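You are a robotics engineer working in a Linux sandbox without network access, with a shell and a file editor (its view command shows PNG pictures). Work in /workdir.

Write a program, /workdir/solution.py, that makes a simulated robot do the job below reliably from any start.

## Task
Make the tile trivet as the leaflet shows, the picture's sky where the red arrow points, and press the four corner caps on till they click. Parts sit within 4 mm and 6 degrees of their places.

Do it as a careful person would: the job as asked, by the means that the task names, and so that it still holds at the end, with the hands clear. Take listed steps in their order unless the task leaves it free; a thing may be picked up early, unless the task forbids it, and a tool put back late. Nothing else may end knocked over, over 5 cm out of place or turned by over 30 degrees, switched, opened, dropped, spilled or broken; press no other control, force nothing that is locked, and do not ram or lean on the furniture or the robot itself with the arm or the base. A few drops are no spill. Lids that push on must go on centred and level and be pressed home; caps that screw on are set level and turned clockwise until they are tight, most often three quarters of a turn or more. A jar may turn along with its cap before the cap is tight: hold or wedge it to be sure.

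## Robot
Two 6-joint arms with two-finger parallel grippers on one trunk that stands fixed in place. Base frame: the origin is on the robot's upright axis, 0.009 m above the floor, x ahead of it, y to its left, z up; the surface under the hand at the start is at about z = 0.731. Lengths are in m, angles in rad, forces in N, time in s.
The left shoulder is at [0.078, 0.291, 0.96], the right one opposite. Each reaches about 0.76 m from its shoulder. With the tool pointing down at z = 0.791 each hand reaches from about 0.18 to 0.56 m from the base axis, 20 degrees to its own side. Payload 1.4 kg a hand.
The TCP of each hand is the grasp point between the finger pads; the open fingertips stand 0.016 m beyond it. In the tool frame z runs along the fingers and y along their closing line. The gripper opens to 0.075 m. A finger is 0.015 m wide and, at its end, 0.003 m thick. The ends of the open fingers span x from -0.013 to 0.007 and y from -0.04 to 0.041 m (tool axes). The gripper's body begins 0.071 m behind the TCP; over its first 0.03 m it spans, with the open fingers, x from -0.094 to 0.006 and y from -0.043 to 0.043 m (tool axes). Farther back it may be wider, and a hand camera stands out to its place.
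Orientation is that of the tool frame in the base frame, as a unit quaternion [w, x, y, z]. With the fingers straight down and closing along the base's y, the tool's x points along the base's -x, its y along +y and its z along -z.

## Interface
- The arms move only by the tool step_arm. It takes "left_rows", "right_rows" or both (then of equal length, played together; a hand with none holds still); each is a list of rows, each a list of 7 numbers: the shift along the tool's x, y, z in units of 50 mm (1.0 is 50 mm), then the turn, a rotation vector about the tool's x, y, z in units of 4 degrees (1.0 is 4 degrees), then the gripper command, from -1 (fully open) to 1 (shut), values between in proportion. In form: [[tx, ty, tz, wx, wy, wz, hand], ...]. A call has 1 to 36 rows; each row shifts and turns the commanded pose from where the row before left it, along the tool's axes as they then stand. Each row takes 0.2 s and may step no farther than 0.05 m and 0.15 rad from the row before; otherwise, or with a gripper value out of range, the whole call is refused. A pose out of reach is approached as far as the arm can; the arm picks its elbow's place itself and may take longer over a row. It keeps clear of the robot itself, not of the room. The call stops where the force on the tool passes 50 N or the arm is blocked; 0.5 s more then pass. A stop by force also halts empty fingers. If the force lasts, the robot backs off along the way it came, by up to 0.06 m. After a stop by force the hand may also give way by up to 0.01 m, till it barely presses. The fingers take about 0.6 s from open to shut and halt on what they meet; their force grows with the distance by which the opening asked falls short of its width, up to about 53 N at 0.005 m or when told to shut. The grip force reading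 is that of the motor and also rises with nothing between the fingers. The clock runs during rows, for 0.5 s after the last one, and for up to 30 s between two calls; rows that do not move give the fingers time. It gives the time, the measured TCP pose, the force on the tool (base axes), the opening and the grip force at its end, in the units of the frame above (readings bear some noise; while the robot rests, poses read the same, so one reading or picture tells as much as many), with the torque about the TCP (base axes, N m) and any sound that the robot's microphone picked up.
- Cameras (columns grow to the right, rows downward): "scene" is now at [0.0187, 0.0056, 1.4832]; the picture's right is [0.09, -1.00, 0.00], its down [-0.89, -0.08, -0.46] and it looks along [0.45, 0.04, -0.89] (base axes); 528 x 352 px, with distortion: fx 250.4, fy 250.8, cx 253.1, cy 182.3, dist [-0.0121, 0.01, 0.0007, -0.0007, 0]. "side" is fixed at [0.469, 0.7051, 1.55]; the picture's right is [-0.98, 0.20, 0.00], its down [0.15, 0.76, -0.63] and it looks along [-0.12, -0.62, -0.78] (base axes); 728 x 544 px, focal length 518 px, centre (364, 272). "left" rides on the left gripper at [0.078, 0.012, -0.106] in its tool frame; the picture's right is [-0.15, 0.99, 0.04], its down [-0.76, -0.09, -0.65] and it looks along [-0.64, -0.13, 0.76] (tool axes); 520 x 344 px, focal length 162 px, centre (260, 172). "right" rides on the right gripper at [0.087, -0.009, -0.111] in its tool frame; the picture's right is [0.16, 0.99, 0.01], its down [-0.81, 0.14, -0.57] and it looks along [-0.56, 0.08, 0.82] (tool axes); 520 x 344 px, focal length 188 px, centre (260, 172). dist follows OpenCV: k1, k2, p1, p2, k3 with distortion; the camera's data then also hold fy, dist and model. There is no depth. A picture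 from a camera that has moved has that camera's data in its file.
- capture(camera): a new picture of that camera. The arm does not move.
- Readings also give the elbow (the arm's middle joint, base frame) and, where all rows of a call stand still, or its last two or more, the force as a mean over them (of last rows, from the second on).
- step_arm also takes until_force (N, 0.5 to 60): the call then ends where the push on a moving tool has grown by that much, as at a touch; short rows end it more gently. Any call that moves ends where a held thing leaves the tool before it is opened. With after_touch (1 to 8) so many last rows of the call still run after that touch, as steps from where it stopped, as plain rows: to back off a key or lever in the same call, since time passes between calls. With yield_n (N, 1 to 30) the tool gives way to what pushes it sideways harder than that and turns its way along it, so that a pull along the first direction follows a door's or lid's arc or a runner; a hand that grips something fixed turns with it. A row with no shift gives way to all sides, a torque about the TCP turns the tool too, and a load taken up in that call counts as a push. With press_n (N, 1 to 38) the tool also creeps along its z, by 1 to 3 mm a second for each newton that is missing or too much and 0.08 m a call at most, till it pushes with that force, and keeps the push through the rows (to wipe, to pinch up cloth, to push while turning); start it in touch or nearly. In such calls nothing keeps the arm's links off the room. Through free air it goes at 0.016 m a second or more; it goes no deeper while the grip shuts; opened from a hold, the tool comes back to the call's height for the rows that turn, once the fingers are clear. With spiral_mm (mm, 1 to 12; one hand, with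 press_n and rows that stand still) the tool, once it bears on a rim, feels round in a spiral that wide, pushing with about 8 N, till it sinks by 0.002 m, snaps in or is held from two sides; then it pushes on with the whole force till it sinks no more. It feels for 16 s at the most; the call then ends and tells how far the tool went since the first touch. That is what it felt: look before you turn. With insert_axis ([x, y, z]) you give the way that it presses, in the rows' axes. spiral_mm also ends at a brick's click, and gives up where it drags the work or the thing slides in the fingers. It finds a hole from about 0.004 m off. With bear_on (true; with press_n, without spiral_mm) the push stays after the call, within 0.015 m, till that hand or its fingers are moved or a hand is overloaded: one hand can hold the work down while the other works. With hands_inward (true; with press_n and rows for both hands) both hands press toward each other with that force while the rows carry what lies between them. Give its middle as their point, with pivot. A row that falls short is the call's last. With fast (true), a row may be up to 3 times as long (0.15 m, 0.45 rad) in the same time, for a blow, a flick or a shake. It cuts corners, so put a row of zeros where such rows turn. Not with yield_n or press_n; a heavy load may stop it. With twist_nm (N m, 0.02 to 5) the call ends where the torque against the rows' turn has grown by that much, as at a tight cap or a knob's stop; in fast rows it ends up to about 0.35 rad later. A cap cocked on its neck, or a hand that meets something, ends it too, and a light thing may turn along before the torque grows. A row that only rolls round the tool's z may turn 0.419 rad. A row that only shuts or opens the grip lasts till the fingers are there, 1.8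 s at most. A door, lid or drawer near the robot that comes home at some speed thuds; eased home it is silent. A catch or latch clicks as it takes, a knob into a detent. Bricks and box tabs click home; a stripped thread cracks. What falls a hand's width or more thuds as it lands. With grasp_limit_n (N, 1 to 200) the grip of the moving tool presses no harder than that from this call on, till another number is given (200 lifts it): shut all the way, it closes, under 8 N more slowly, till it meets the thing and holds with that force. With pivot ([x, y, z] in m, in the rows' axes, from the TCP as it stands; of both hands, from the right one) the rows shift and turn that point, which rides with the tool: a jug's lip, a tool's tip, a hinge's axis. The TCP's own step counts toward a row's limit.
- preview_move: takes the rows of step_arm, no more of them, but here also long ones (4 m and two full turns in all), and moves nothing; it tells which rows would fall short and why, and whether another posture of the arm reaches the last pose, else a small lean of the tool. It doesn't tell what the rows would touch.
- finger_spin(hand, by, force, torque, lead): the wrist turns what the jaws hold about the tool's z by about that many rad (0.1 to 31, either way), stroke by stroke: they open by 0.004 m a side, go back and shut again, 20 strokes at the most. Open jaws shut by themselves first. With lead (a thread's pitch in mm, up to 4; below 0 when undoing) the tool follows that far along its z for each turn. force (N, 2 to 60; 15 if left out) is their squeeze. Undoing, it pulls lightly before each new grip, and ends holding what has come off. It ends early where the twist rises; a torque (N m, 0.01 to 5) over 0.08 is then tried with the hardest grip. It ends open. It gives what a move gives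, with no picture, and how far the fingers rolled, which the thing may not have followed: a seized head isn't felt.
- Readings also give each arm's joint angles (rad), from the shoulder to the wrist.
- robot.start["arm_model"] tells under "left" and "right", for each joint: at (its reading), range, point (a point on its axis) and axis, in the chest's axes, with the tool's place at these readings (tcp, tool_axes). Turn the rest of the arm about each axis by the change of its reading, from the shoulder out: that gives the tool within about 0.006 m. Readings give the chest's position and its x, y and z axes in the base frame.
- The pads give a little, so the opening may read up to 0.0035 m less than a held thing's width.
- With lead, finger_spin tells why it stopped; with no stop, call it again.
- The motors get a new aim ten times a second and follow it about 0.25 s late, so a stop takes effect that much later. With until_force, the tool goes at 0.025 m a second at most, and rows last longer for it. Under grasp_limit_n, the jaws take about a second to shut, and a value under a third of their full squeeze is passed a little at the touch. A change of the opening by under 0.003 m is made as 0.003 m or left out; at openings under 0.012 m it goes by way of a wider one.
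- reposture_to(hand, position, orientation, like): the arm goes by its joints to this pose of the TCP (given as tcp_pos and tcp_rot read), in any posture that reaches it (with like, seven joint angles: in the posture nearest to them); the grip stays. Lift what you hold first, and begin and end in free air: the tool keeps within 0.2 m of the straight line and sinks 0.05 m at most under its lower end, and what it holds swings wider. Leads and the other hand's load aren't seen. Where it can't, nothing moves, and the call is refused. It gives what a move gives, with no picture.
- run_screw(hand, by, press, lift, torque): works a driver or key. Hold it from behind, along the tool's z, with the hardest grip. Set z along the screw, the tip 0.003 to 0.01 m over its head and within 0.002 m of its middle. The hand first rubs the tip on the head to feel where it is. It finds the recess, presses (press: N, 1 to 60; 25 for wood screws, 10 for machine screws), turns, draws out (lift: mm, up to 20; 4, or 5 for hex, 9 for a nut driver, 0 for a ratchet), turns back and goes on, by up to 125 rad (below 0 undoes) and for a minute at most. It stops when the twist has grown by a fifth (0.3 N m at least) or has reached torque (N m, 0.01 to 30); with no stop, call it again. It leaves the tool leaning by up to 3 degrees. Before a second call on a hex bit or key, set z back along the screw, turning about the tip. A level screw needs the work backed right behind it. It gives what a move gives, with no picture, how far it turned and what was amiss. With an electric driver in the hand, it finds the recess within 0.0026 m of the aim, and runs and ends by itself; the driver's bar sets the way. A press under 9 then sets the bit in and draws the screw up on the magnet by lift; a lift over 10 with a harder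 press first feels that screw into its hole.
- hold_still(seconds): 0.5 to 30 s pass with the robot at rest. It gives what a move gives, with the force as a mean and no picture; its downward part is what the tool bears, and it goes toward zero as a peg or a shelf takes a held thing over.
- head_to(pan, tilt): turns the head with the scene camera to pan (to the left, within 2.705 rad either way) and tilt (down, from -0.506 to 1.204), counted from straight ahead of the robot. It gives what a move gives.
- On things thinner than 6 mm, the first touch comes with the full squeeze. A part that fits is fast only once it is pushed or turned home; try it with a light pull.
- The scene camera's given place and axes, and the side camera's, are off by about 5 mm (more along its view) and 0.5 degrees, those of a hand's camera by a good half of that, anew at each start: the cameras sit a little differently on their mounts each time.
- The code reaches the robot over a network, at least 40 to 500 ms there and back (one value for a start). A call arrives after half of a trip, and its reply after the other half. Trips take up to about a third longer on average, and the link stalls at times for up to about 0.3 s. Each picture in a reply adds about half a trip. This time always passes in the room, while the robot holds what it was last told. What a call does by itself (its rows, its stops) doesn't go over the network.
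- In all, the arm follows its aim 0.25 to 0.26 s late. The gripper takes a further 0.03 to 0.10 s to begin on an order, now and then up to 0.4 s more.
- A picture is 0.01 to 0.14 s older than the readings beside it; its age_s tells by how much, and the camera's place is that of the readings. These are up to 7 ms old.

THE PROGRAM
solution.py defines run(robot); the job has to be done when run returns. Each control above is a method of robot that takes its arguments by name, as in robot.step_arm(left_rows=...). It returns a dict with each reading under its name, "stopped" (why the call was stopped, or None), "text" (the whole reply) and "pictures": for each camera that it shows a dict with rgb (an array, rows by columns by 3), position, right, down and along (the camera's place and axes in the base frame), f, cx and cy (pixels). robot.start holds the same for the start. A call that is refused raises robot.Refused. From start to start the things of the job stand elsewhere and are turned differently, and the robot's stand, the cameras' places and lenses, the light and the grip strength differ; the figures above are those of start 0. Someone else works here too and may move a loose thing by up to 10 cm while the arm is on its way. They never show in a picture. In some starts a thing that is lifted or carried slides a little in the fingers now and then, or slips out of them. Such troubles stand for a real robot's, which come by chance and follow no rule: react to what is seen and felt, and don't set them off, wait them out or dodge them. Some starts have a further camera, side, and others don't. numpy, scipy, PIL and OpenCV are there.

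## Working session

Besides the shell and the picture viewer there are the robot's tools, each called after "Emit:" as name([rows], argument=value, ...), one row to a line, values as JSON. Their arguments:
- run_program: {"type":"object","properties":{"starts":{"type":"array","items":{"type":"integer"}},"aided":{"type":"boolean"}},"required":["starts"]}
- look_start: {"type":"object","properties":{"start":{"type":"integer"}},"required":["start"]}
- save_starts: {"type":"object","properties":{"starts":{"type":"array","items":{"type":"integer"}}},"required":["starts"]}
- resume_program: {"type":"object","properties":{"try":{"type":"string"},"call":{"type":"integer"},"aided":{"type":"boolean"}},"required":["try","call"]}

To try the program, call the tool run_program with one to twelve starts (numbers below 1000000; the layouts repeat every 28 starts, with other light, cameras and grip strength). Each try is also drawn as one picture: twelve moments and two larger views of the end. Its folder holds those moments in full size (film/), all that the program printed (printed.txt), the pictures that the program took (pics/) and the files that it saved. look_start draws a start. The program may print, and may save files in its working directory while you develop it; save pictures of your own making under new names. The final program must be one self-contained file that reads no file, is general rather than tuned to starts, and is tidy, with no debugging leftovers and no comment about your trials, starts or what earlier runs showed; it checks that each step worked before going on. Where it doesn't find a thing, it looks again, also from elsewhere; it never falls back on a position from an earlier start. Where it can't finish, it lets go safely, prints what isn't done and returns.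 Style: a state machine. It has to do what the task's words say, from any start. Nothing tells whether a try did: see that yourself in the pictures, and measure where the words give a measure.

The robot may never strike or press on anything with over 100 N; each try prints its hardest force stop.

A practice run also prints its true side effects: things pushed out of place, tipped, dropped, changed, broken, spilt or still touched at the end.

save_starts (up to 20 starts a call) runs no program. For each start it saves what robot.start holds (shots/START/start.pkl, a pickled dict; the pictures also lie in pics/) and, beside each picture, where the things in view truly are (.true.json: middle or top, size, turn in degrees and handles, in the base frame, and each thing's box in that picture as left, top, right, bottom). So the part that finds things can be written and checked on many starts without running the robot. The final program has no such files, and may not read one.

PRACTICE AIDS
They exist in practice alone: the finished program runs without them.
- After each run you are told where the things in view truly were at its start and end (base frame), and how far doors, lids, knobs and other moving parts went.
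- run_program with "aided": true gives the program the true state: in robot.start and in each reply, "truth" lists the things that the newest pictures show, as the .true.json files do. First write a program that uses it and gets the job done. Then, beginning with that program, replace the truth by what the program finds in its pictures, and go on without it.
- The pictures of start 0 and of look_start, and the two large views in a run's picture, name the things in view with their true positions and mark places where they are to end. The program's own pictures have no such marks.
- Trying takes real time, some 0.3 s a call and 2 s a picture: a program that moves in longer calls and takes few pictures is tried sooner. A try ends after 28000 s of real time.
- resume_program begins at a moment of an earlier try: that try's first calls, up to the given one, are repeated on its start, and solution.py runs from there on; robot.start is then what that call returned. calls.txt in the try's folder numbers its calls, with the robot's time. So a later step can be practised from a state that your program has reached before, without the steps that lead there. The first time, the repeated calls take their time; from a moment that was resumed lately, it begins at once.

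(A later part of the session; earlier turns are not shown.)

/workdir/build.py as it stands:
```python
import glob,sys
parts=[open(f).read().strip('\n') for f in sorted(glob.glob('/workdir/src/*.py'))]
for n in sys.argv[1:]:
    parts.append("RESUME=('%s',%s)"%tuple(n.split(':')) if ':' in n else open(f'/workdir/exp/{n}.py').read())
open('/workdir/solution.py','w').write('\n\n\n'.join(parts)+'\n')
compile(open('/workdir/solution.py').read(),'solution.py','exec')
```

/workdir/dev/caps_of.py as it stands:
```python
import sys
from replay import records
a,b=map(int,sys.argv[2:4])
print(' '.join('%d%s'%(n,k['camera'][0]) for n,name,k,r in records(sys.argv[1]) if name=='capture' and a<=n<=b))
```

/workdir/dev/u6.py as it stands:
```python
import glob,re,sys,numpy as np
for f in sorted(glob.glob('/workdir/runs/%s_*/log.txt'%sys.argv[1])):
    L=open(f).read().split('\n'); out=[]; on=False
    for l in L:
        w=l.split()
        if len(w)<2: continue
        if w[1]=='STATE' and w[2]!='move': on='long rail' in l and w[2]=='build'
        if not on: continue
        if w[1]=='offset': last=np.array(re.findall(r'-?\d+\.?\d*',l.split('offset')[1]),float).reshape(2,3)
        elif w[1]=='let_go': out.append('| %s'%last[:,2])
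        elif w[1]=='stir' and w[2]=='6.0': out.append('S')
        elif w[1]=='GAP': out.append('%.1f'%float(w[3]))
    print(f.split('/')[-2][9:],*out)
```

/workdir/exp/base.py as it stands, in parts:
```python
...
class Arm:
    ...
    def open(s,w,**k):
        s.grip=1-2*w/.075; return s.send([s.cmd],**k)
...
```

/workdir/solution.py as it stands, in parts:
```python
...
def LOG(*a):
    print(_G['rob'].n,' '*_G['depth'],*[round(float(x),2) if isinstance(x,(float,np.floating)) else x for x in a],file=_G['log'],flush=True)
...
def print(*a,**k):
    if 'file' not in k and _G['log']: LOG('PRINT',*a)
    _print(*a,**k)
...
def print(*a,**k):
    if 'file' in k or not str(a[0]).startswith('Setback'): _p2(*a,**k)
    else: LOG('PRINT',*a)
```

```bash
cd /workdir; python dev/u6.py 045 | sed 's/  */ /g'; ./sb 045 | cut -c1-250; for s in 1004 64 1021 63 1057 1076; do echo == $s; ./lg 045_start$s 0 9999 'DROP|PRINT' | grep -v 'Setback: drop' | cut -c1-90 | uniq -f1 -c| sed 's/^ *1 //' | head -24; done
```

```text
1004 | [-1.5 -0.6] 0.1 | [4.1 0.8] 0.5
1021 | [-0.6 -2. ] 0.2 S | [7.8 6.8] 0.6
1057 | [3.6 4.1] -0.7 | [-0.5 1.6] -0.4
1076 | [ 1.8 -1.5] -0.4 | [0.3 2.5] 0.2
63 | [-2.9 -1.4] -0.5 | [3.9 2.5] 1.3
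64 S | [5.6 5.1] -0.4 | [0.9 0.7] 0.5
== 045_start1004 snaps 4: 263 t1r1 notthere;1033 drop;1054 drop;1116 drop;1261 drop;
== 045_start1021 snaps 4: 1031 drop;1039 long rail lies on another face;1076 drop;1182 drop;1365 drop;
== 045_start1057 snaps 4: 88 board was moved;1015 drop;1033 drop;1118 drop;1138 notover cap;1254 drop;
== 045_start1076 snaps 3: 789 SLIP;992 drop;1010 drop;1095 drop;1257 drop;1422 SLIP;1540 no cap in sight;1576 no cap in sight;1612 no cap in sight;1648 no cap in sight;1684 no cap in sight;1720 no cap in sight;1756 no cap in sight;1792 no cap in sigh
== 045_start63 snaps 4: 407 t4r1 notthere;981 drop;1001 drop;1064 drop;1216 drop;
== 045_start64 snaps 4: 740 row's last tile does not go in;1013 drop;1029 drop;1080 drop;1265 drop;
== 1004
263 PRINT Setback: the tile 1 of row 1 is not where it was seen
1032 DROP long rail 1 3 [-1.6 -85.8 38]
1053 DROP long rail 1 3 [-5.6 -84.3 40.8]
1115 DROP cap 10 12 [-109 80.4 48.6]
1260 DROP cap 6 10 [170.9 -47.7 41.5]
== 64
740 PRINT Setback: the row's last tile does not go in
1012 DROP long rail 4 5 [1.4 -80 36.4]
1028 DROP long rail 2 3 [-1.4 -78.6 37.9]
1079 DROP cap 33 46 [37.8 36.8 39]
1264 DROP cap 9 15 [146.8 -57.5 36.5]
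== 1021
1030 DROP long rail 7 10 [36.4 -93.7 35.1]
1039 PRINT Setback: the long rail lies on another face
1075 DROP long rail 6 12 [70.6 -96.9 35.9]
1181 DROP cap 6 9 [-78.3 53.1 48.8]
1364 DROP cap 10 12 [95.8 -78.7 49.9]
== 63
407 PRINT Setback: the tile 4 of row 1 is not where it was seen
980 DROP long rail 3 4 [0.4 -77.6 38.2]
1000 DROP long rail 1 3 [-3.5 -90.2 33.1]
1063 DROP cap 16 17 [-106.1 81.3 50.8]
1215 DROP cap 10 16 [136.2 -98.9 37.4]
== 1057
88 PRINT Setback: the board was moved
1014 DROP long rail 2 4 [7.1 -93.3 38.9]
1032 DROP long rail 3 4 [-0.6 -86.5 39.3]
1117 DROP cap 9 14 [-170.5 17.8 36.4]
1138 PRINT Setback: the hand does not get over the cap
1253 DROP cap 7 15 [195.3 -67.9 30]
== 1076
789 PRINT Setback: stopped in row 9 (left hand): the held thing left the tool; the command
991 DROP long rail 8 16 [7.4 148.7 30.4]
1009 DROP long rail 5 10 [4.8 27.3 37.4]
1094 DROP cap 21 28 [-73.6 92.6 42.6]
1256 DROP cap 25 28 [99.3 -83 49.3]
1422 PRINT Setback: stopped in row 17 (left hand): the held thing left the tool; the comma
     12 1540 PRINT Setback: no cap in sight
1936 PRINT Not done: cap
```

```bash
cd /workdir && ./lg 045_start1076 1395 1432 | grep -vE 'search|fit |offset' | cut -c1-130 | tail -32; cd dev; python caps_of.py 045_start1076 1395 1440
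```

```text
1402 go [0.6 -0.6 -44.8] left [-0.2 1.2 -0.3] [-0.1 0.1 -0.3]
1403 COVER up 0.90 inv 0.89 side 0.97 330
1404 go [0 0 45] left [1.6 0.4 1.6] [0.1 0 0.1]
1404 TOP [-0.9 0.5 0] [400.3 320 747.3]
1404 STATE move_over cap t=1940 real=2619
1404 STATE move 0.26 left cap [400.3 320] -90 -> [403.3 325.7] 153 tilt -45.0
1404 pick
1404 travel left [394.8 323.1 810.6] [0.2 0.2 2.6 -0.3 -0.5 -0.6]
1406 go [-2.8 -0.7 -2.7] left [0.3 -0.2 -0.1] [0 0 0.1]
1408 go [1.7 -1.7 -28.9] left [1.3 0.5 1.2] [-0.4 0.2 -0.1]
1410 go [-1.7 4.2 1.2] left [0.5 -0.6 0.5] [0.4 -0.5 0.2]
1412 go [2.4 -1.5 0.5] left [-1.2 0.7 -1.5] [-0.1 0.2 -0.1]
1414 go [-2.9 0 -1.5] left [0.3 -0.3 1.3] [0.2 0.1 0.3]
1416 go [0.1 0.6 -14.9] left [1.5 0 0.2] [-0.2 -0.1 0.1]
1417 go [1.5 0 0.2] left [0.5 -0.4 1.4] [-0.1 -0.2 0.2]
1418 go [0.5 -0.4 1.4] left [-0.8 -0.4 -1.3] [0.2 0.2 -0.6]
1419 grip 0.0 14.4 [-0.7 0 -0.4]
1420 go [0 0 20] left [-0.1 0.2 -0.3] [-0.1 -0.1 0.2]
1421 put_down
1421 travel left [394.2 309.8 808.2] [-0.4 0.5 2.3 0.2 0.7 -1.7]
1422 !! stopped in row 17 (left hand): the held thing left the tool; the commanded pose is now the measured one []
1422 PRINT Setback: stopped in row 17 (left hand): the held thing left the tool; the commanded pose is now the measured one
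1422 STATE recover cap t=1956 real=2640
1422 let_go
1423 !! None ['heard: thud, thud']
1423 grip 6.0 6.0 [0.1 -0.1 -0.1]
1424 go [0 0 25] left [0.8 -0.5 0.9] [-0.2 0 -0.2]
1424 STATE survey cap t=1959 real=2643
1424 travel left [200 560 976] [1.1 0.2 1.6 1.3 0 0]
1426 go [0.3 1 1.5] left [0.4 -0.8 -0.5] [0 0.1 0.4]
1427 FOUND 1 0.68 cap none
1427 STATE look_around cap t=1966 real=2651
1398l 1403l 1407l 1409l 1411l 1413l 1415l 1421l 1427s 1429s 1431s 1433s 1435r 1438r
```

```bash
cd /workdir && cat src/30_vision.py && python build.py && cp -r src dev/src_046 && python - <<'E'
import ast,re,collections
s=open('/workdir/solution.py').read(); t=ast.parse(s)
words=collections.Counter(re.findall(r'[A-Za-z_]\w*',s))
names={n.name for n in ast.walk(t) if isinstance(n,(ast.FunctionDef,ast.ClassDef))}|{n.id for n in ast.walk(t) if isinstance(n,ast.Name) and isinstance(n.ctx,ast.Store)}|{n.attr for n in ast.walk(t) if isinstance(n,ast.Attribute) and isinstance(n.ctx,ast.Store)}
print('used once:',[n for n in names if words[n]<2]); print(max(map(len,s.split('\n'))),len(s.split('\n')))
print(re.findall(r'.*(?:print\(|open\(|truth|LOG|pickle).*',s))
E
```

```text
# ---------------------------------------------------------------- vision

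PLATFORM = MM * np.array(box(174, 455, 775, 855))  # the robot's own, which overhangs the table
# How far a pose may lie from its guess (x, y, z, roll, pitch, yaw).
ON_TABLE = np.array([5 * MM, 5 * MM, 1 * MM, 0.2 * DEG, 0.2 * DEG, 4 * DEG])
IN_HAND = np.array([3 * MM, 1 * MM, 0.7 * MM, 0.2 * DEG, 1 * DEG, 0.5 * DEG])
BRASS_TONES = np.array([[1.68, 0.44, 1.0], [1.56, 0.52, 0.75]])  # shining and dull
OUTLINE_ONLY = np.array([1, 1, 0.06, 0.5, 0.1, 0.02])  # a cap's outline tells little but x and y


def tones(rgb):
    """Brightness and two colour contrasts, in which exposure and colour cast are offsets."""
    mix = np.array([[0.2, 1.0, 0.5], [0.2, -1.0, 0.5], [0.2, 0.0, -1.0]], np.float32)
    return np.log(np.asarray(rgb, np.float32) + 25) @ mix


def shaded(eye, points, boxes):
    """Which points have one of the boxes between them and the eye."""
    steps = (boxes - points[:, None, None]) / (eye - points + 1e-12)[:, None, None]
    enter, leave = steps.min(2).max(-1), steps.max(2).min(-1)
    return ((enter < leave) & (leave > 0) & (enter < 1)).any(1)


class View:
    """A picture without lens distortion, and the pose of its camera."""

    def __init__(self, picture, pose):
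        self.pose = pose
        self.focal = picture["f"]
        self.centre = np.array([picture["cx"], picture["cy"]]) - 0.5
        self.rgb = np.asarray(picture["rgb"], np.float32)
        if picture.get("dist") is not None:
            plain = np.array([[self.focal, 0, self.centre[0]], [0, self.focal, self.centre[1]],
                              [0, 0, 1]])
            lens = plain.copy()
            lens[1, 1] = picture["fy"]
            maps = cv2.initUndistortRectifyMap(lens, np.asarray(picture["dist"]), None, plain,
                                               self.rgb.shape[1::-1], cv2.CV_32FC1)
            self.rgb = cv2.remap(self.rgb, *maps, cv2.INTER_CUBIC).clip(0, 255)
        self.clear = np.pad(np.ones(np.subtract(self.rgb.shape[:2], 6), np.uint8), 3)
        self.blank(np.c_[tuple(combinations(*np.linspace(*PLATFORM, 25).T))])

    def pixels(self, points):
        local = carried(inverse(self.pose), points)
        return local[..., :2] / np.maximum(local[..., 2:], 1e-3) * self.focal + self.centre

    def at_height(self, point, height):
        """Where the line of sight to a point passes a height."""
        sight = point - origin(self.pose)
        return point + sight * (height - point[2]) / sight[2]

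    def blank(self, points):
        """Leaves out what lies behind the hull of these points."""
        ahead = points[carried(inverse(self.pose), points)[:, 2] > 0.01]
        if len(ahead):
            cv2.fillConvexPoly(self.clear, cv2.convexHull(np.int32(self.pixels(ahead).round())), 0)

    def without(self, shape, pose):
        """The same view with a thing left out."""
        view = copy.copy(self)
        view.clear = self.clear.copy()
        for corners in grown(shape.boxes, MM):
            view.blank(carried(pose, np.c_[tuple(combinations(*corners.T))]))
        return view

    def shows(self, points):
        spots = self.pixels(points).astype(np.float32)
        seen = cv2.remap(self.clear, spots.reshape(-1, spots.shape[-2], 2), None, cv2.INTER_NEAREST)
        return seen.reshape(spots.shape[:-1]) > 0

    def colours(self, spots):
        return cv2.remap(self.rgb, spots.astype(np.float32), None, cv2.INTER_LINEAR,
                         borderMode=cv2.BORDER_REPLICATE)

    def from_above(self, plane, xs, ys):
        """The picture laid onto a plane (columns along its x), and which cells it covers."""
        points = carried(plane, np.dstack(np.meshgrid(xs, ys, 0.0)))
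        return self.colours(self.pixels(points)), self.shows(points)

    def likeness(self, shape, pose, reach, turns, cell):
        """How well the shape's top matches on a grid of places round a pose, at its best turn.

        Returns the places, their scores (1 is perfect) and their turns, in the pose's frame.
        """
        half = int(shape.radius / cell) + 1
        xs, ys = (cell * np.arange(-n, n + 1) for n in half + np.int32(np.ones(2) * reach / cell))
        rgb, seen = self.from_above(pose @ shift(z=shape.face), xs, ys)
        picture = tones(cv2.GaussianBlur(rgb, (0, 0), 0.6))
        seen = np.float32(seen)[..., None]
        picture *= seen

        def total(layers, kernel):
            return cv2.filter2D(layers, -1, kernel)[half:-half, half:-half]

        scores = []
        for turn in turns:
            pattern, weight = shape.pattern(turn, cell, half)
            weighted = pattern * weight[..., None]
            power = (weighted * pattern).sum(2)
            sums = total(np.dstack([picture, (picture ** 2).sum(2), seen]), weight)
            mine, area = sums[..., :3], sums[..., 4] + 1e-3
            its = np.dstack([total(seen, layer) for layer in cv2.split(weighted)])
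            common = cv2.matchTemplate(picture, weighted, cv2.TM_CCORR) - (mine * its).sum(2) / area
            my_energy = sums[..., 3] - (mine ** 2).sum(2) / area
            its_energy = total(seen, power) - (its ** 2).sum(2) / area
            scores.append(2 * common / (my_energy + 0.7 * its_energy + 0.3 * power.sum()))
        places = np.dstack(np.meshgrid(xs[half:-half], ys[half:-half], 0.0))
        return (places.reshape(-1, 3), np.max(scores, 0).ravel(),
                np.asarray(turns)[np.argmax(scores, 0)].ravel())

    def search(self, shape, pose, reach, turns, cell):
        """The best match near a pose, and its score."""
        places, scores, turns = self.likeness(shape, pose, reach, turns, cell)
        best = scores.argmax()
        return pose @ level(*places[best], turns[best]), scores[best]

    def wood_on(self, shape, pose):
        """The same view with all on the board that is not wood painted like the table."""
        rgb, seen = self.from_above(pose @ shift(z=shape.face), *shape.grid())
        if not seen.any():
            return self
        view, gain = copy.copy(self), np.median(shape.look[seen] / (rgb[seen] + 1), 0)
        on_board = self.without(shape, pose).clear < self.clear
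        other = length(tones(self.rgb * gain) - tones(WOOD)) > 0.3
        view.rgb = np.where((on_board & other)[..., None], np.float32(TABLE) / gain, self.rgb)
        return view

    def brass_on(self, shape, guess, own_brass):
        """Points on the board, and how much more each looks like a cap than like the board."""
        pose, _ = self.measure(shape, guess)
        points = np.dstack(np.meshgrid(*shape.grid(), shape.face)).reshape(-1, 3)
        rgb, seen = self.from_above(pose @ shift(z=shape.face), *shape.grid())
        seen &= ~shaded(origin(inverse(pose) @ self.pose), points, grown(own_brass, 3 * MM)).reshape(seen.shape)
        rgb *= np.median(shape.look[seen] / (rgb[seen] + 1), 0)
        picture, expected = (np.minimum(tones(cv2.GaussianBlur(image, (0, 0), 1.2)), [9, 9, 1.1]) * [0.6, 2, 1]
                             for image in (rgb, shape.look))
        unexpected = np.min([length(picture - np.roll(expected, slip, (0, 1)))
                             for slip in zip(*combinations([-2, 0, 2], [-2, 0, 2]))], 0)
        unlike_brass = length(picture[:, :, None] - BRASS_TONES).min(2)
        scores = cv2.GaussianBlur(np.tanh(8 * (unexpected - unlike_brass)) * seen, (0, 0), 4.5)
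        return carried(pose, points), scores.ravel()

    def coverage(self, bodies):
        """How well the outline of each set of points covers the brass thing near it, at best."""
        spots = self.pixels(bodies)
        size = int(np.ptp(spots, axis=1).max()) + 8
        window = tones(cv2.getRectSubPix(self.rgb, (2 * size, 2 * size), spots.mean((0, 1))))
        window -= np.median(window, (0, 1))
        brass = np.tanh(10 * (window[..., 2] - 0.3 * np.minimum(window[..., 0], 0) - 0.3))
        fits = []
        for outline_ in spots - spots.mean(1, keepdims=True) + size / 2:
            mask = np.zeros((size, size), np.float32)
            cv2.fillConvexPoly(mask, cv2.convexHull(np.int32(16 * outline_)), 1, shift=4)
            fits.append(cv2.matchTemplate(brass, mask, cv2.TM_CCORR).max())
        return np.array(fits) / max(brass[brass > 0].sum(), 0.2 * size ** 2)

    def visible_edges(self, shape, pose, others=()):
        """The edge samples in sight; others are (shape, pose) pairs that may hide some."""
        edges = shape.edges_from(origin(inverse(pose) @ self.pose))
        points = carried(pose, edges[:, :3])
        visible = self.shows(points)
        for other, place in others:
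            visible &= ~shaded(origin(inverse(place) @ self.pose),
                               carried(inverse(place), points), grown(other.boxes, 1.5 * MM))
        return edges[visible]

    def project(self, pose, edges):
        """The pixel of each edge sample and the direction across the edge there."""
        spots = self.pixels(carried(pose, edges[:, :3]))
        along = self.pixels(carried(pose, edges[:, :3] + 1e-4 * edges[:, 3:6])) - spots
        return spots, along[..., ::-1] * [1, -1] / length(along)[..., None]

    def choose(self, shape, poses):
        """Of poses close together, the one whose edges lie on the strongest contrasts."""
        edges = self.visible_edges(shape, poses[len(poses) // 2])
        if not len(edges):
            return poses[len(poses) // 2]
        spots, normals = self.project(poses, edges)
        one, other = (np.sqrt(self.colours(spots + side * normals) + 25) for side in (-1, 1))
        return poses[np.tanh(length(one - other) / 2).sum(1).argmax()]

    def trace(self, pose, edges, radius):
        """Looks across each edge sample for the edge; gives pixels, normals and what was found."""
        spots, normals = self.project(pose, edges)
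        offsets = np.arange(-radius - 3, radius + 3.1, 0.5)
        profile = np.sqrt(self.colours(spots[:, None] + offsets[:, None] * normals[:, None]) + 25)
        step = length(ndimage.gaussian_filter1d(profile, 1.4, 1, order=1))
        line = 3 * ndimage.gaussian_filter1d(profile.mean(2), 1.4, 1, order=2, truncate=6)
        strength, offsets = np.where(edges[:, 6:] > 0, line, step)[:, 5:-5], offsets[6:-6]
        before, here, after = strength[:, :-2], strength[:, 1:-1], strength[:, 2:]
        peaks = (here > before) & (here >= after) & (here > 0.08)
        merit = peaks * np.sqrt(np.abs(here)) * np.exp(-(offsets / radius) ** 2)
        pick = np.arange(len(edges)), merit.argmax(1)
        bend = np.minimum(before - 2 * here + after, -1e-9)
        found = offsets[pick[1]] + (0.25 * (before - after) / bend)[pick].clip(-0.25, 0.25)
        return spots + found[:, None] * normals, normals, peaks[pick]

    def fit(self, shape, guess, spread, others=(), radii=(2, 1.5)):
        """Moves the shape's edges onto the picture's, keeping near the guess by its spread.

        Returns the pose and the share of the visible edges that agree with it.
        """
        pose, stiffness = guess, np.asarray(spread) ** -2.0
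        for radius in radii:
            edges = self.visible_edges(shape, pose, others)
            if len(edges) < 6:
                return guess, 0.0
            spots, normals, found = self.trace(pose, edges, radius)
            for _ in range(5):
                relative = inverse(self.pose) @ pose
                local = carried(relative, edges[:, :3])
                miss = ((spots - self.pixels(carried(pose, edges[:, :3]))) * normals).sum(1)
                slope = np.c_[normals, -(normals * local[:, :2]).sum(1) / local[:, 2]]
                slope = self.focal / local[:, 2:] * slope @ relative[:3, :3]
                slope = np.c_[slope, np.cross(edges[:, :3], slope)]
                weighted = slope.T * found / (1 + (4 * miss / radius) ** 2) / 0.5
                pose = pose @ from_twist(np.linalg.solve(
                    weighted @ slope + np.diag(stiffness),
                    weighted @ miss - stiffness * between(guess, pose)))
        return pose, np.sum(found & (np.abs(miss) < 0.7)) / max(len(edges), 0.12 * len(shape.edges))

    def measure(self, shape, guess, others=(), spread=ON_TABLE):
        """The pose of a thing that lies within some millimetres of the guess, and how well it fits."""
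        along, across = {"board": (9, 9), "rail": (9, 3), "tile": (3, 3), "cap": (12, 12)}[shape.kind]
        x, y, turn = combinations(*(MM * np.arange(-n, n + 1, 1 if n < 9 else 1.5) for n in (along, across)),
                                  np.arange(-2, 3) * 1.2 * MM / max(shape.size[0], 0.05))
        return self.fit(shape, self.choose(shape, guess @ level(x, y, 0, turn)),
                        spread * (OUTLINE_ONLY if shape.kind == "cap" else 1), others,
                        (3, 2, 2) if shape.kind == "board" else (2, 1.5))


def camera_pose(picture):
    pose = shift(*picture["position"])
    axes = np.column_stack([picture["right"], picture["down"], picture["along"]])
    pose[:3, :3] = Rotation.from_matrix(axes).as_matrix()
    return pose
used once: []
121 2259
['def footprint(pose, corners):', '            cv2.fillConvexPoly(self.fixtures, footprint(shift(), corners), corners[1, 2] - self.height)', '                cv2.fillConvexPoly(mask, footprint(move @ part.pose, bulk), 1)', '                layers += [(top - skirt, footprint(pose, grown(corners, skirt)))', '                print("Setback:", trouble)', '            print("Not done: the", part.name, "is out of its place")', '        print("Not done:", ", ".join(name for name, _ in self.steps))', '                print("While clearing the hands:", trouble)']
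```

```bash
cd /workdir && md5sum solution.py && python build.py && md5sum solution.py && grep -c -E 'LOG|truth|pickle|practice' solution.py; ls runs | sed 's/.*start//' | sort -un | awk '$1>68 && $1<1000' | tr '\n' ' '
```

```text
3c2496a21a23af97b4a5f7450d61f7f7  solution.py
3c2496a21a23af97b4a5f7450d61f7f7  solution.py
0
80 81 
```

Emit:
run_program(starts=[100,101,102,103,104,105,106,107,108,109,110,111])

```text
start 100: the program ran to its end; ended at 1743 s after 1109 calls; force stops 0; side effects: none; picture: runs/046_start100/film.png
truly, at the start (base frame, m): trivet board middle [0.411, -0.205, 0.749], turned -101.0 degrees; short rail middle [0.283, -0.201, 0.738], turned -105.0 degrees; long rail middle [0.244, -0.102, 0.738], turned -95.0 degrees; short rail middle [0.196, -0.456, 0.738], turned 67.0 degrees; long rail middle [0.37, 0.075, 0.738], turned -119.0 degrees; sun tile middle [0.436, -0.557, 0.736], turned 36.0 degrees; cloud tile middle [0.313, -0.572, 0.736], turned -96.0 degrees; balloon tile middle [0.541, 0.001, 0.736], turned 105.0 degrees; birds tile middle [0.527, -0.489, 0.736], turned -117.0 degrees; peak tile middle [0.583, 0.114, 0.736], turned 143.0 degrees; ridge tile middle [0.452, -0.387, 0.736], turned 90.0 degrees; basket tile middle [0.338, 0.18, 0.736], turned -48.0 degrees; house tile middle [0.415, -0.664, 0.736], turned -41.0 degrees; swan tile middle [0.363, -0.429, 0.736], turned 122.0 degrees; boat tile middle [0.463, 0.077, 0.736], turned 126.0 degrees; fir tile middle [0.455, -0.025, 0.736], turned -84.0 degrees
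truly, at the end (base frame, m): trivet board middle [0.411, -0.206, 0.749], turned -101.0 degrees; short rail middle [0.43, -0.102, 0.751], turned 169.0 degrees; long rail middle [0.331, -0.19, 0.752], turned -101.0 degrees; short rail middle [0.391, -0.309, 0.751], turned 169.0 degrees; long rail middle [0.49, -0.221, 0.751], turned 79.0 degrees; sun tile middle [0.472, -0.144, 0.75], turned -101.0 degrees; cloud tile middle [0.463, -0.19, 0.75], turned -101.0 degrees; balloon tile middle [0.454, -0.236, 0.75], turned -101.0 degrees; birds tile middle [0.445, -0.285, 0.75], turned -101.0 degrees; peak tile middle [0.426, -0.135, 0.75], turned -101.0 degrees; ridge tile middle [0.417, -0.181, 0.75], turned -101.0 degrees; basket tile middle [0.408, -0.227, 0.75], turned -101.0 degrees; house tile middle [0.399, -0.276, 0.75], turned -101.0 degrees; swan tile middle [0.38, -0.126, 0.75], turned -101.0 degrees; boat tile middle [0.371, -0.172, 0.75], turned -101.0 degrees; fir tile middle [0.362, -0.218, 0.75], turned -101.0 degrees

start 101: the program ran to its end; ended at 2058 s after 1272 calls; force stops 0; side effects: none; picture: runs/046_start101/film.png
truly, at the start (base frame, m): trivet board middle [0.486, 0.057, 0.759], turned -84.0 degrees; short rail middle [0.311, 0.347, 0.749], turned -74.0 degrees; long rail middle [0.348, -0.216, 0.749], turned -97.0 degrees; short rail middle [0.265, 0.1, 0.749], turned -82.0 degrees; long rail middle [0.325, 0.03, 0.749], turned -83.0 degrees; sun tile middle [0.59, -0.423, 0.747], turned 20.0 degrees; cloud tile middle [0.372, 0.474, 0.747], turned 127.0 degrees; balloon tile middle [0.474, -0.223, 0.747], turned 60.0 degrees; birds tile middle [0.615, -0.084, 0.747], turned 5.0 degrees; peak tile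 middle [0.469, -0.123, 0.747], turned 108.0 degrees; ridge tile middle [0.611, -0.256, 0.747], turned 133.0 degrees; basket tile middle [0.225, 0.41, 0.747], turned 8.0 degrees; house tile middle [0.494, 0.372, 0.747], turned 22.0 degrees; swan tile middle [0.488, 0.274, 0.747], turned -164.0 degrees; boat tile middle [0.64, 0.331, 0.747], turned -10.0 degrees; fir tile middle [0.58, 0.235, 0.747], turned -149.0 degrees
truly, at the end (base frame, m): trivet board middle [0.444, 0.128, 0.759], turned -85.0 degrees; short rail middle [0.452, 0.028, 0.762], turned 5.0 degrees; long rail middle [0.366, 0.121, 0.762], turned -85.0 degrees; short rail middle [0.435, 0.228, 0.762], turned 5.0 degrees; long rail middle [0.521, 0.134, 0.762], turned -85.0 degrees; sun tile middle [0.484, 0.2, 0.76], turned -85.0 degrees; cloud tile middle [0.488, 0.156, 0.76], turned -85.0 degrees; balloon tile middle [0.491, 0.111, 0.76], turned -85.0 degrees; birds tile middle [0.495, 0.064, 0.76], turned -85.0 degrees; peak tile middle [0.44, 0.196, 0.76], turned -85.0 degrees; ridge tile middle [0.443, 0.152, 0.76], turned -85.0 degrees; basket tile middle [0.447, 0.107, 0.76], turned -85.0 degrees; house tile middle [0.451, 0.061, 0.76], turned -85.0 degrees; swan tile middle [0.395, 0.193, 0.76], turned -85.0 degrees; boat tile middle [0.399, 0.148, 0.76], turned -85.0 degrees; fir tile middle [0.402, 0.104, 0.76], turned -85.0 degrees
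Setback: the hand does not get over the tile 1 of row 1

start 102: the program ran to its end; ended at 1761 s after 1126 calls; force stops 0; side effects: none; picture: runs/046_start102/film.png
truly, at the start (base frame, m): trivet board middle [0.508, 0.046, 0.751], turned -86.0 degrees; short rail middle [0.38, 0.313, 0.739], turned -77.0 degrees; long rail middle [0.268, 0.026, 0.739], turned -87.0 degrees; short rail middle [0.45, -0.246, 0.739], turned -72.0 degrees; long rail middle [0.32, 0.057, 0.739], turned -90.0 degrees; sun tile middle [0.501, -0.142, 0.737], turned -138.0 degrees; cloud tile middle [0.628, -0.23, 0.737], turned -178.0 degrees; balloon tile middle [0.52, -0.216, 0.737], turned 101.0 degrees; birds tile middle [0.623, -0.306, 0.737], turned 169.0 degrees; peak tile middle [0.486, -0.404, 0.737], turned -103.0 degrees; ridge tile middle [0.677, 0.421, 0.737], turned 82.0 degrees; basket tile middle [0.332, 0.486, 0.737], turned 168.0 degrees; house tile middle [0.578, 0.237, 0.737], turned 159.0 degrees; swan tile middle [0.573, 0.352, 0.737], turned -140.0 degrees; boat tile middle [0.451, 0.282, 0.737], turned 10.0 degrees; fir tile middle [0.622, -0.135, 0.737], turned -171.0 degrees
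truly, at the end (base frame, m): trivet board middle [0.426, 0.005, 0.751], turned -110.0 degrees; short rail middle [0.466, 0.114, 0.754], turned -20.0 degrees; long rail middle [0.511, -0.026, 0.754], turned -110.0 degrees; short rail middle [0.387, -0.105, 0.754], turned 160.0 degrees; long rail middle [0.342, 0.036, 0.754], turned -110.0 degrees; sun tile middle [0.504, 0.061, 0.752], turned -110.0 degrees; cloud tile middle [0.486, 0.013, 0.752], turned -110.0 degrees; balloon tile middle [0.468, -0.036, 0.752], turned -110.0 degrees; birds tile middle [0.449, -0.088, 0.752], turned -110.0 degrees; peak tile middle [0.455, 0.079, 0.752], turned -110.0 degrees; ridge tile middle [0.437, 0.03, 0.752], turned -110.0 degrees; basket tile middle [0.42, -0.018, 0.752], turned -110.0 degrees; house tile middle [0.401, -0.07, 0.752], turned -110.0 degrees; swan tile middle [0.406, 0.096, 0.752], turned -110.0 degrees; boat tile middle [0.389, 0.048, 0.752], turned -110.0 degrees; fir tile middle [0.371, -0.001, 0.752], turned -110.0 degrees

start 103: the program ran to its end; ended at 1990 s after 1263 calls; force stops 0; side effects: none; picture: runs/046_start103/film.png
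truly, at the start (base frame, m): trivet board middle [0.482, -0.108, 0.754], turned -81.0 degrees; short rail middle [0.277, 0.156, 0.743], turned -73.0 degrees; long rail middle [0.276, -0.044, 0.743], turned -82.0 degrees; short rail middle [0.448, -0.449, 0.743], turned 89.0 degrees; long rail middle [0.352, -0.127, 0.743], turned -81.0 degrees; sun tile middle [0.654, -0.353, 0.741], turned 31.0 degrees; cloud tile middle [0.366, 0.301, 0.741], turned -39.0 degrees; balloon tile middle [0.375, -0.439, 0.741], turned -53.0 degrees; birds tile middle [0.576, 0.244, 0.741], turned 77.0 degrees; peak tile middle [0.553, -0.551, 0.741], turned -45.0 degrees; ridge tile middle [0.543, -0.413, 0.741], turned 143.0 degrees; basket tile middle [0.508, -0.291, 0.741], turned -64.0 degrees; house tile middle [0.476, 0.134, 0.741], turned 10.0 degrees; swan tile middle [0.563, 0.091, 0.741], turned 54.0 degrees; boat tile middle [0.376, -0.34, 0.741], turned -172.0 degrees; fir tile middle [0.438, 0.224, 0.741], turned 38.0 degrees
truly, at the end (base frame, m): trivet board middle [0.469, -0.143, 0.754], turned -77.0 degrees; short rail middle [0.493, -0.247, 0.757], turned 13.0 degrees; long rail middle [0.55, -0.124, 0.757], turned -77.0 degrees; short rail middle [0.446, -0.038, 0.757], turned -167.0 degrees; long rail middle [0.389, -0.161, 0.757], turned -77.0 degrees; sun tile middle [0.501, -0.06, 0.755], turned -77.0 degrees; cloud tile middle [0.511, -0.107, 0.755], turned -77.0 degrees; balloon tile middle [0.522, -0.153, 0.755], turned -77.0 degrees; birds tile middle [0.533, -0.202, 0.755], turned -77.0 degrees; peak tile middle [0.455, -0.071, 0.755], turned -77.0 degrees; ridge tile middle [0.465, -0.117, 0.755], turned -77.0 degrees; basket tile middle [0.475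, -0.164, 0.755], turned -77.0 degrees; house tile middle [0.487, -0.213, 0.755], turned -77.0 degrees; swan tile middle [0.408, -0.081, 0.755], turned -77.0 degrees; boat tile middle [0.418, -0.128, 0.755], turned -77.0 degrees; fir tile middle [0.429, -0.174, 0.755], turned -77.0 degrees
Setback: the short rail has shifted in the fingers
Setback: the hand does not get over the tile 1 of row 2

start 104: the program ran to its end; ended at 1605 s after 1188 calls; force stops 0; side effects: none; picture: runs/046_start104/film.png
truly, at the start (base frame, m): trivet board middle [0.517, 0.106, 0.754], turned -91.0 degrees; short rail middle [0.355, 0.18, 0.743], turned 79.0 degrees; long rail middle [0.323, -0.063, 0.743], turned -92.0 degrees; short rail middle [0.286, 0.157, 0.743], turned -86.0 degrees; long rail middle [0.424, 0.412, 0.743], turned 78.0 degrees; sun tile middle [0.694, 0.451, 0.741], turned -101.0 degrees; cloud tile middle [0.593, 0.407, 0.741], turned 88.0 degrees; balloon tile middle [0.637, 0.321, 0.741], turned 79.0 degrees; birds tile middle [0.453, -0.266, 0.741], turned -137.0 degrees; peak tile middle [0.514, 0.42, 0.741], turned 86.0 degrees; ridge tile middle [0.478, 0.34, 0.741], turned -115.0 degrees; basket tile middle [0.594, -0.107, 0.741], turned 81.0 degrees; house tile middle [0.481, -0.19, 0.741], turned -135.0 degrees; swan tile middle [0.54, 0.508, 0.741], turned 151.0 degrees; boat tile middle [0.35, -0.357, 0.741], turned 37.0 degrees; fir tile middle [0.272, -0.233, 0.741], turned 155.0 degrees
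truly, at the end (base frame, m): trivet board middle [0.473, 0.129, 0.754], turned -116.0 degrees; short rail middle [0.52, 0.224, 0.757], turned -26.0 degrees; long rail middle [0.399, 0.165, 0.757], turned 64.0 degrees; short rail middle [0.427, 0.034, 0.757], turned -26.0 degrees; long rail middle [0.547, 0.093, 0.757], turned -116.0 degrees; sun tile middle [0.548, 0.173, 0.755], turned -116.0 degrees; cloud tile middle [0.528, 0.13, 0.755], turned -116.0 degrees; balloon tile middle [0.507, 0.088, 0.755], turned -116.0 degrees; birds tile middle [0.485, 0.043, 0.755], turned -116.0 degrees; peak tile middle [0.506, 0.193, 0.755], turned -116.0 degrees; ridge tile middle [0.485, 0.151, 0.755], turned -116.0 degrees; basket tile middle [0.465, 0.109, 0.755], turned -116.0 degrees; house tile middle [0.443, 0.065, 0.755], turned -116.0 degrees; swan tile middle [0.464, 0.214, 0.755], turned -116.0 degrees; boat tile middle [0.443, 0.172, 0.755], turned -116.0 degrees; fir tile middle [0.422, 0.13, 0.755], turned -115.0 degrees
Setback: the short rail is not where it was seen
Setback: the hand does not get over the cap

start 105: the program ran to its end; ended at 1642 s after 1128 calls; force stops 0; side effects: none; picture: runs/046_start105/film.png
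truly, at the start (base frame, m): trivet board middle [0.463, 0.075, 0.76], turned -91.0 degrees; short rail middle [0.378, 0.373, 0.749], turned -93.0 degrees; long rail middle [0.25, 0.076, 0.749], turned -92.0 degrees; short rail middle [0.343, -0.194, 0.749], turned -95.0 degrees; long rail middle [0.294, -0.009, 0.749], turned -94.0 degrees; sun tile middle [0.42, -0.132, 0.747], turned 84.0 degrees; cloud tile middle [0.306, 0.275, 0.747], turned 152.0 degrees; balloon tile middle [0.571, -0.242, 0.747], turned -99.0 degrees; birds tile middle [0.645, 0.305, 0.747], turned 24.0 degrees; peak tile middle [0.546, 0.353, 0.747], turned 96.0 degrees; ridge tile middle [0.588, -0.144, 0.747], turned -11.0 degrees; basket tile middle [0.519, -0.339, 0.747], turned -25.0 degrees; house tile middle [0.462, 0.299, 0.747], turned 100.0 degrees; swan tile middle [0.474, -0.232, 0.747], turned 6.0 degrees; boat tile middle [0.438, 0.368, 0.747], turned 88.0 degrees; fir tile middle [0.502, 0.44, 0.747], turned -78.0 degrees
truly, at the end (base frame, m): trivet board middle [0.436, 0.092, 0.76], turned -106.0 degrees; short rail middle [0.467, 0.202, 0.764], turned 164.0 degrees; long rail middle [0.521, 0.068, 0.764], turned 74.0 degrees; short rail middle [0.405, -0.017, 0.764], turned 164.0 degrees; long rail middle [0.351, 0.116, 0.764], turned -106.0 degrees; sun tile middle [0.507, 0.153, 0.761], turned -106.0 degrees; cloud tile middle [0.494, 0.104, 0.761], turned -106.0 degrees; balloon tile middle [0.48, 0.056, 0.761], turned -106.0 degrees; birds tile middle [0.465, 0.003, 0.761], turned -106.0 degrees; peak tile middle [0.459, 0.167, 0.761], turned -106.0 degrees; ridge tile middle [0.445, 0.118, 0.761], turned -106.0 degrees; basket tile middle [0.431, 0.069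, 0.761], turned -106.0 degrees; house tile middle [0.417, 0.018, 0.761], turned -106.0 degrees; swan tile middle [0.41, 0.18, 0.761], turned -106.0 degrees; boat tile middle [0.396, 0.132, 0.761], turned -106.0 degrees; fir tile middle [0.382, 0.083, 0.761], turned -106.0 degrees
Setback: stopped in row 3 (left hand): the held thing left the tool; the commanded pose is now the measured one
Setback: stopped in row 3 (left hand): the held thing left the tool; the commanded pose is now the measured one

start 106: the program ran to its end; ended at 1562 s after 1171 calls; force stops 0; side effects: none; picture: runs/046_start106/film.png
truly, at the start (base frame, m): trivet board middle [0.469, 0.119, 0.752], turned -83.0 degrees; short rail middle [0.617, 0.228, 0.741], turned 79.0 degrees; long rail middle [0.356, -0.198, 0.741], turned 89.0 degrees; short rail middle [0.271, 0.163, 0.741], turned 92.0 degrees; long rail middle [0.336, 0.092, 0.741], turned -81.0 degrees; sun tile middle [0.284, 0.325, 0.739], turned 37.0 degrees; cloud tile middle [0.535, 0.428, 0.739], turned -164.0 degrees; balloon tile middle [0.402, 0.393, 0.739], turned 81.0 degrees; birds tile middle [0.579, -0.283, 0.739], turned -48.0 degrees; peak tile middle [0.302, 0.407, 0.739], turned -96.0 degrees; ridge tile middle [0.451, -0.067, 0.739], turned -80.0 degrees; basket tile middle [0.59, -0.07, 0.739], turned 36.0 degrees; house tile middle [0.428, -0.198, 0.739], turned 99.0 degrees; swan tile middle [0.262, -0.069, 0.739], turned 85.0 degrees; boat tile middle [0.385, -0.351, 0.739], turned 18.0 degrees; fir tile middle [0.444, 0.31, 0.739], turned -47.0 degrees
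truly, at the end (base frame, m): trivet board middle [0.457, 0.15, 0.752], turned -87.0 degrees; short rail middle [0.463, 0.043, 0.755], turned 3.0 degrees; long rail middle [0.375, 0.146, 0.755], turned 93.0 degrees; short rail middle [0.452, 0.256, 0.755], turned -177.0 degrees; long rail middle [0.54, 0.154, 0.755], turned -87.0 degrees; sun tile middle [0.502, 0.225, 0.753], turned -87.0 degrees; cloud tile middle [0.505, 0.178, 0.753], turned -87.0 degrees; balloon tile middle [0.507, 0.13, 0.753], turned -87.0 degrees; birds tile middle [0.51, 0.08, 0.753], turned -87.0 degrees; peak tile middle [0.455, 0.223, 0.753], turned -87.0 degrees; ridge tile middle [0.457, 0.175, 0.753], turned -87.0 degrees; basket tile middle [0.46, 0.128, 0.753], turned -87.0 degrees; house tile middle [0.463, 0.079, 0.753], turned -87.0 degrees; swan tile middle [0.408, 0.22, 0.753], turned -87.0 degrees; boat tile middle [0.41, 0.173, 0.753], turned -87.0 degrees; fir tile middle [0.413, 0.125, 0.753], turned -87.0 degrees

start 107: the program ran to its end; ended at 2728 s after 1604 calls; force stops 0; side effects: none; picture: runs/046_start107/film.png
truly, at the start (base frame, m): trivet board middle [0.561, 0.066, 0.765], turned -91.0 degrees; short rail middle [0.416, 0.119, 0.754], turned -82.0 degrees; long rail middle [0.342, 0.048, 0.754], turned -77.0 degrees; short rail middle [0.453, -0.289, 0.754], turned -72.0 degrees; long rail middle [0.425, 0.345, 0.754], turned -73.0 degrees; sun tile middle [0.591, 0.264, 0.752], turned -97.0 degrees; cloud tile middle [0.439, -0.103, 0.752], turned -50.0 degrees; balloon tile middle [0.358, -0.119, 0.752], turned 106.0 degrees; birds tile middle [0.569, -0.217, 0.752], turned -117.0 degrees; peak tile middle [0.585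, 0.364, 0.752], turned 108.0 degrees; ridge tile middle [0.658, -0.156, 0.752], turned -116.0 degrees; basket tile middle [0.502, 0.465, 0.752], turned -154.0 degrees; house tile middle [0.693, -0.304, 0.752], turned 14.0 degrees; swan tile middle [0.566, -0.44, 0.752], turned 80.0 degrees; boat tile middle [0.349, 0.256, 0.752], turned 171.0 degrees; fir tile middle [0.489, 0.364, 0.752], turned 20.0 degrees
truly, at the end (base frame, m): trivet board middle [0.462, 0.184, 0.765], turned -84.0 degrees; short rail middle [0.451, 0.292, 0.768], turned 6.0 degrees; long rail middle [0.545, 0.192, 0.768], turned -84.0 degrees; short rail middle [0.473, 0.077, 0.768], turned 6.0 degrees; long rail middle [0.378, 0.176, 0.768], turned -84.0 degrees; sun tile middle [0.504, 0.263, 0.766], turned -84.0 degrees; cloud tile middle [0.508, 0.215, 0.766], turned -84.0 degrees; balloon tile middle [0.513, 0.167, 0.766], turned -84.0 degrees; birds tile middle [0.518, 0.116, 0.766], turned -84.0 degrees; peak tile middle [0.456, 0.258, 0.766], turned -84.0 degrees; ridge tile middle [0.461, 0.21, 0.766], turned -84.0 degrees; basket tile middle [0.465, 0.162, 0.766], turned -84.0 degrees; house tile middle [0.471, 0.111, 0.766], turned -84.0 degrees; swan tile middle [0.408, 0.253, 0.766], turned -84.0 degrees; boat tile middle [0.413, 0.205, 0.766], turned -84.0 degrees; fir tile middle [0.418, 0.157, 0.766], turned -84.0 degrees
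Setback: the board is not where it was
Setback: the fingers missed the cap

start 108: the program ran to its end; ended at 1544 s after 1110 calls; force stops 0; side effects: none; picture: runs/046_start108/film.png
truly, at the start (base frame, m): trivet board middle [0.482, 0.033, 0.754], turned -91.0 degrees; short rail middle [0.347, 0.265, 0.744], turned -74.0 degrees; long rail middle [0.29, -0.052, 0.744], turned -83.0 degrees; short rail middle [0.378, -0.245, 0.744], turned -107.0 degrees; long rail middle [0.325, 0.045, 0.744], turned -87.0 degrees; sun tile middle [0.553, 0.285, 0.742], turned 62.0 degrees; cloud tile middle [0.512, 0.349, 0.742], turned 98.0 degrees; balloon tile middle [0.503, -0.126, 0.742], turned 85.0 degrees; birds tile middle [0.616, 0.338, 0.742], turned -9.0 degrees; peak tile middle [0.645, -0.231, 0.742], turned -129.0 degrees; ridge tile middle [0.634, -0.145, 0.742], turned 76.0 degrees; basket tile middle [0.408, 0.427, 0.742], turned -116.0 degrees; house tile middle [0.272, 0.306, 0.742], turned -164.0 degrees; swan tile middle [0.502, -0.284, 0.742], turned -40.0 degrees; boat tile middle [0.448, 0.339, 0.742], turned 22.0 degrees; fir tile middle [0.532, -0.209, 0.742], turned 24.0 degrees
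truly, at the end (base frame, m): trivet board middle [0.446, 0.051, 0.754], turned -78.0 degrees; short rail middle [0.425, 0.149, 0.757], turned 12.0 degrees; long rail middle [0.522, 0.067, 0.757], turned -78.0 degrees; short rail middle [0.467, -0.047, 0.757], turned -168.0 degrees; long rail middle [0.371, 0.034, 0.757], turned -78.0 degrees; sun tile middle [0.476, 0.128, 0.755], turned -78.0 degrees; cloud tile middle [0.486, 0.084, 0.755], turned -78.0 degrees; balloon tile middle [0.495, 0.041, 0.755], turned -78.0 degrees; birds tile middle [0.505, -0.006, 0.755], turned -78.0 degrees; peak tile middle [0.433, 0.118, 0.755], turned -78.0 degrees; ridge tile middle [0.442, 0.075, 0.755], turned -78.0 degrees; basket tile middle [0.452, 0.031, 0.755], turned -78.0 degrees; house tile middle [0.462, -0.016, 0.755], turned -78.0 degrees; swan tile middle [0.389, 0.109, 0.755], turned -78.0 degrees; boat tile middle [0.398, 0.065, 0.755], turned -78.0 degrees; fir tile middle [0.408, 0.021, 0.755], turned -78.0 degrees

start 109: the program ran to its end; ended at 2263 s after 1320 calls; force stops 0; side effects: none; picture: runs/046_start109/film.png
truly, at the start (base frame, m): trivet board middle [0.434, 0.04, 0.758], turned 96.0 degrees; short rail middle [0.312, -0.022, 0.747], turned -87.0 degrees; long rail middle [0.252, 0.095, 0.747], turned -83.0 degrees; short rail middle [0.314, 0.259, 0.747], turned -96.0 degrees; long rail middle [0.399, -0.292, 0.747], turned -84.0 degrees; sun tile middle [0.474, -0.297, 0.745], turned 159.0 degrees; cloud tile middle [0.404, 0.219, 0.745], turned -109.0 degrees; balloon tile middle [0.342, -0.374, 0.745], turned 176.0 degrees; birds tile middle [0.56, -0.456, 0.745], turned -4.0 degrees; peak tile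 middle [0.612, -0.347, 0.745], turned -58.0 degrees; ridge tile middle [0.588, -0.066, 0.745], turned 88.0 degrees; basket tile middle [0.439, 0.428, 0.745], turned -27.0 degrees; house tile middle [0.38, 0.317, 0.745], turned 166.0 degrees; swan tile middle [0.576, 0.029, 0.745], turned -165.0 degrees; boat tile middle [0.244, 0.264, 0.745], turned 47.0 degrees; fir tile middle [0.545, 0.447, 0.745], turned -13.0 degrees
truly, at the end (base frame, m): trivet board middle [0.433, 0.04, 0.758], turned 96.0 degrees; short rail middle [0.445, -0.067, 0.761], turned -174.0 degrees; long rail middle [0.35, 0.031, 0.761], turned -84.0 degrees; short rail middle [0.421, 0.147, 0.761], turned 6.0 degrees; long rail middle [0.516, 0.049, 0.761], turned 96.0 degrees; sun tile middle [0.391, -0.039, 0.759], turned 96.0 degrees; cloud tile middle [0.386, 0.009, 0.759], turned 96.0 degrees; balloon tile middle [0.381, 0.057, 0.759], turned 96.0 degrees; birds tile middle [0.376, 0.108, 0.759], turned 96.0 degrees; peak tile middle [0.439, -0.034, 0.759], turned 96.0 degrees; ridge tile middle [0.434, 0.014, 0.759], turned 96.0 degrees; basket tile middle [0.429, 0.062, 0.759], turned 96.0 degrees; house tile middle [0.423, 0.112, 0.759], turned 96.0 degrees; swan tile middle [0.487, -0.029, 0.759], turned 96.0 degrees; boat tile middle [0.482, 0.019, 0.759], turned 96.0 degrees; fir tile middle [0.477, 0.067, 0.759], turned 96.0 degrees
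Setback: stopped in row 5 (left hand): the held thing left the tool; the commanded pose is now the measured one
Setback: stopped in row 7 (left hand): the held thing left the tool; the commanded pose is now the measured one

start 110: the program ran to its end; ended at 1565 s after 1153 calls; force stops 0; side effects: none; picture: runs/046_start110/film.png
truly, at the start (base frame, m): trivet board middle [0.452, -0.067, 0.762], turned -73.0 degrees; short rail middle [0.253, -0.122, 0.751], turned 97.0 degrees; long rail middle [0.328, 0.167, 0.751], turned 102.0 degrees; short rail middle [0.419, -0.309, 0.751], turned -80.0 degrees; long rail middle [0.323, -0.086, 0.751], turned -71.0 degrees; sun tile middle [0.374, 0.211, 0.749], turned 122.0 degrees; cloud tile middle [0.488, -0.317, 0.749], turned -33.0 degrees; balloon tile middle [0.466, 0.246, 0.749], turned 180.0 degrees; birds tile middle [0.583, -0.27, 0.749], turned 110.0 degrees; peak tile middle [0.639, -0.187, 0.749], turned -84.0 degrees; ridge tile middle [0.45, -0.512, 0.749], turned -71.0 degrees; basket tile middle [0.555, 0.219, 0.749], turned -156.0 degrees; house tile middle [0.352, 0.312, 0.749], turned 28.0 degrees; swan tile middle [0.325, -0.396, 0.749], turned 70.0 degrees; boat tile middle [0.483, -0.438, 0.749], turned -118.0 degrees; fir tile middle [0.625, -0.346, 0.749], turned 57.0 degrees
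truly, at the end (base frame, m): trivet board middle [0.452, -0.067, 0.761], turned -73.0 degrees; short rail middle [0.422, 0.032, 0.764], turned -163.0 degrees; long rail middle [0.375, -0.09, 0.764], turned 107.0 degrees; short rail middle [0.482, -0.167, 0.764], turned 17.0 degrees; long rail middle [0.529, -0.044, 0.764], turned -73.0 degrees; sun tile middle [0.477, 0.014, 0.762], turned -73.0 degrees; cloud tile middle [0.491, -0.03, 0.762], turned -73.0 degrees; balloon tile middle [0.504, -0.074, 0.762], turned -73.0 degrees; birds tile middle [0.518, -0.122, 0.762], turned -73.0 degrees; peak tile middle [0.433, 0.001, 0.762], turned -73.0 degrees; ridge tile middle [0.446, -0.043, 0.762], turned -73.0 degrees; basket tile middle [0.46, -0.087, 0.762], turned -73.0 degrees; house tile middle [0.474, -0.135, 0.762], turned -73.0 degrees; swan tile middle [0.389, -0.012, 0.762], turned -73.0 degrees; boat tile middle [0.402, -0.057, 0.762], turned -73.0 degrees; fir tile middle [0.415, -0.101, 0.762], turned -73.0 degrees
Setback: the short rail is not where it was seen

start 111: the program ran to its end; ended at 2316 s after 1514 calls; force stops 0; side effects: none; picture: runs/046_start111/film.png
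truly, at the start (base frame, m): trivet board middle [0.528, -0.031, 0.749], turned -79.0 degrees; short rail middle [0.36, 0.192, 0.738], turned -79.0 degrees; long rail middle [0.314, -0.075, 0.738], turned -86.0 degrees; short rail middle [0.504, -0.34, 0.738], turned -109.0 degrees; long rail middle [0.381, -0.089, 0.738], turned -78.0 degrees; sun tile middle [0.558, -0.202, 0.736], turned -134.0 degrees; cloud tile middle [0.545, -0.482, 0.736], turned 158.0 degrees; balloon tile middle [0.442, 0.164, 0.736], turned -162.0 degrees; birds tile middle [0.708, -0.374, 0.736], turned -100.0 degrees; peak tile middle [0.333, 0.365, 0.736], turned -140.0 degrees; ridge tile middle [0.261, 0.141, 0.736], turned -166.0 degrees; basket tile middle [0.532, 0.323, 0.736], turned 166.0 degrees; house tile middle [0.54, 0.203, 0.736], turned 100.0 degrees; swan tile middle [0.41, -0.387, 0.736], turned -155.0 degrees; boat tile middle [0.651, -0.213, 0.736], turned 97.0 degrees; fir tile middle [0.554, 0.426, 0.736], turned -177.0 degrees
truly, at the end (base frame, m): trivet board middle [0.379, -0.051, 0.749], turned -74.0 degrees; short rail middle [0.349, 0.054, 0.752], turned -164.0 degrees; long rail middle [0.46, -0.028, 0.752], turned -74.0 degrees; short rail middle [0.409, -0.156, 0.752], turned -164.0 degrees; long rail middle [0.297, -0.075, 0.752], turned -74.0 degrees; sun tile middle [0.407, 0.035, 0.75], turned -74.0 degrees; cloud tile middle [0.42, -0.012, 0.75], turned -74.0 degrees; balloon tile middle [0.433, -0.059, 0.75], turned -74.0 degrees; birds tile middle [0.447, -0.109, 0.75], turned -74.0 degrees; peak tile middle [0.36, 0.021, 0.75], turned -74.0 degrees; ridge tile middle [0.373, -0.025, 0.75], turned -74.0 degrees; basket tile middle [0.387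, -0.072, 0.75], turned -74.0 degrees; house tile middle [0.4, -0.122, 0.75], turned -74.0 degrees; swan tile middle [0.313, 0.008, 0.75], turned -74.0 degrees; boat tile middle [0.327, -0.039, 0.75], turned -74.0 degrees; fir tile middle [0.34, -0.085, 0.75], turned -74.0 degrees
Setback: stopped in row 5 (right hand): the arm was blocked (hand on something outside); the commanded pose is now the measured one
Setback: stopped in row 5 (right hand): the arm was blocked (hand on something outside); the commanded pose is now the measured one
Setback: stopped in row 5 (right hand): the arm was blocked (hand on something outside); the commanded pose is now the measured one
```

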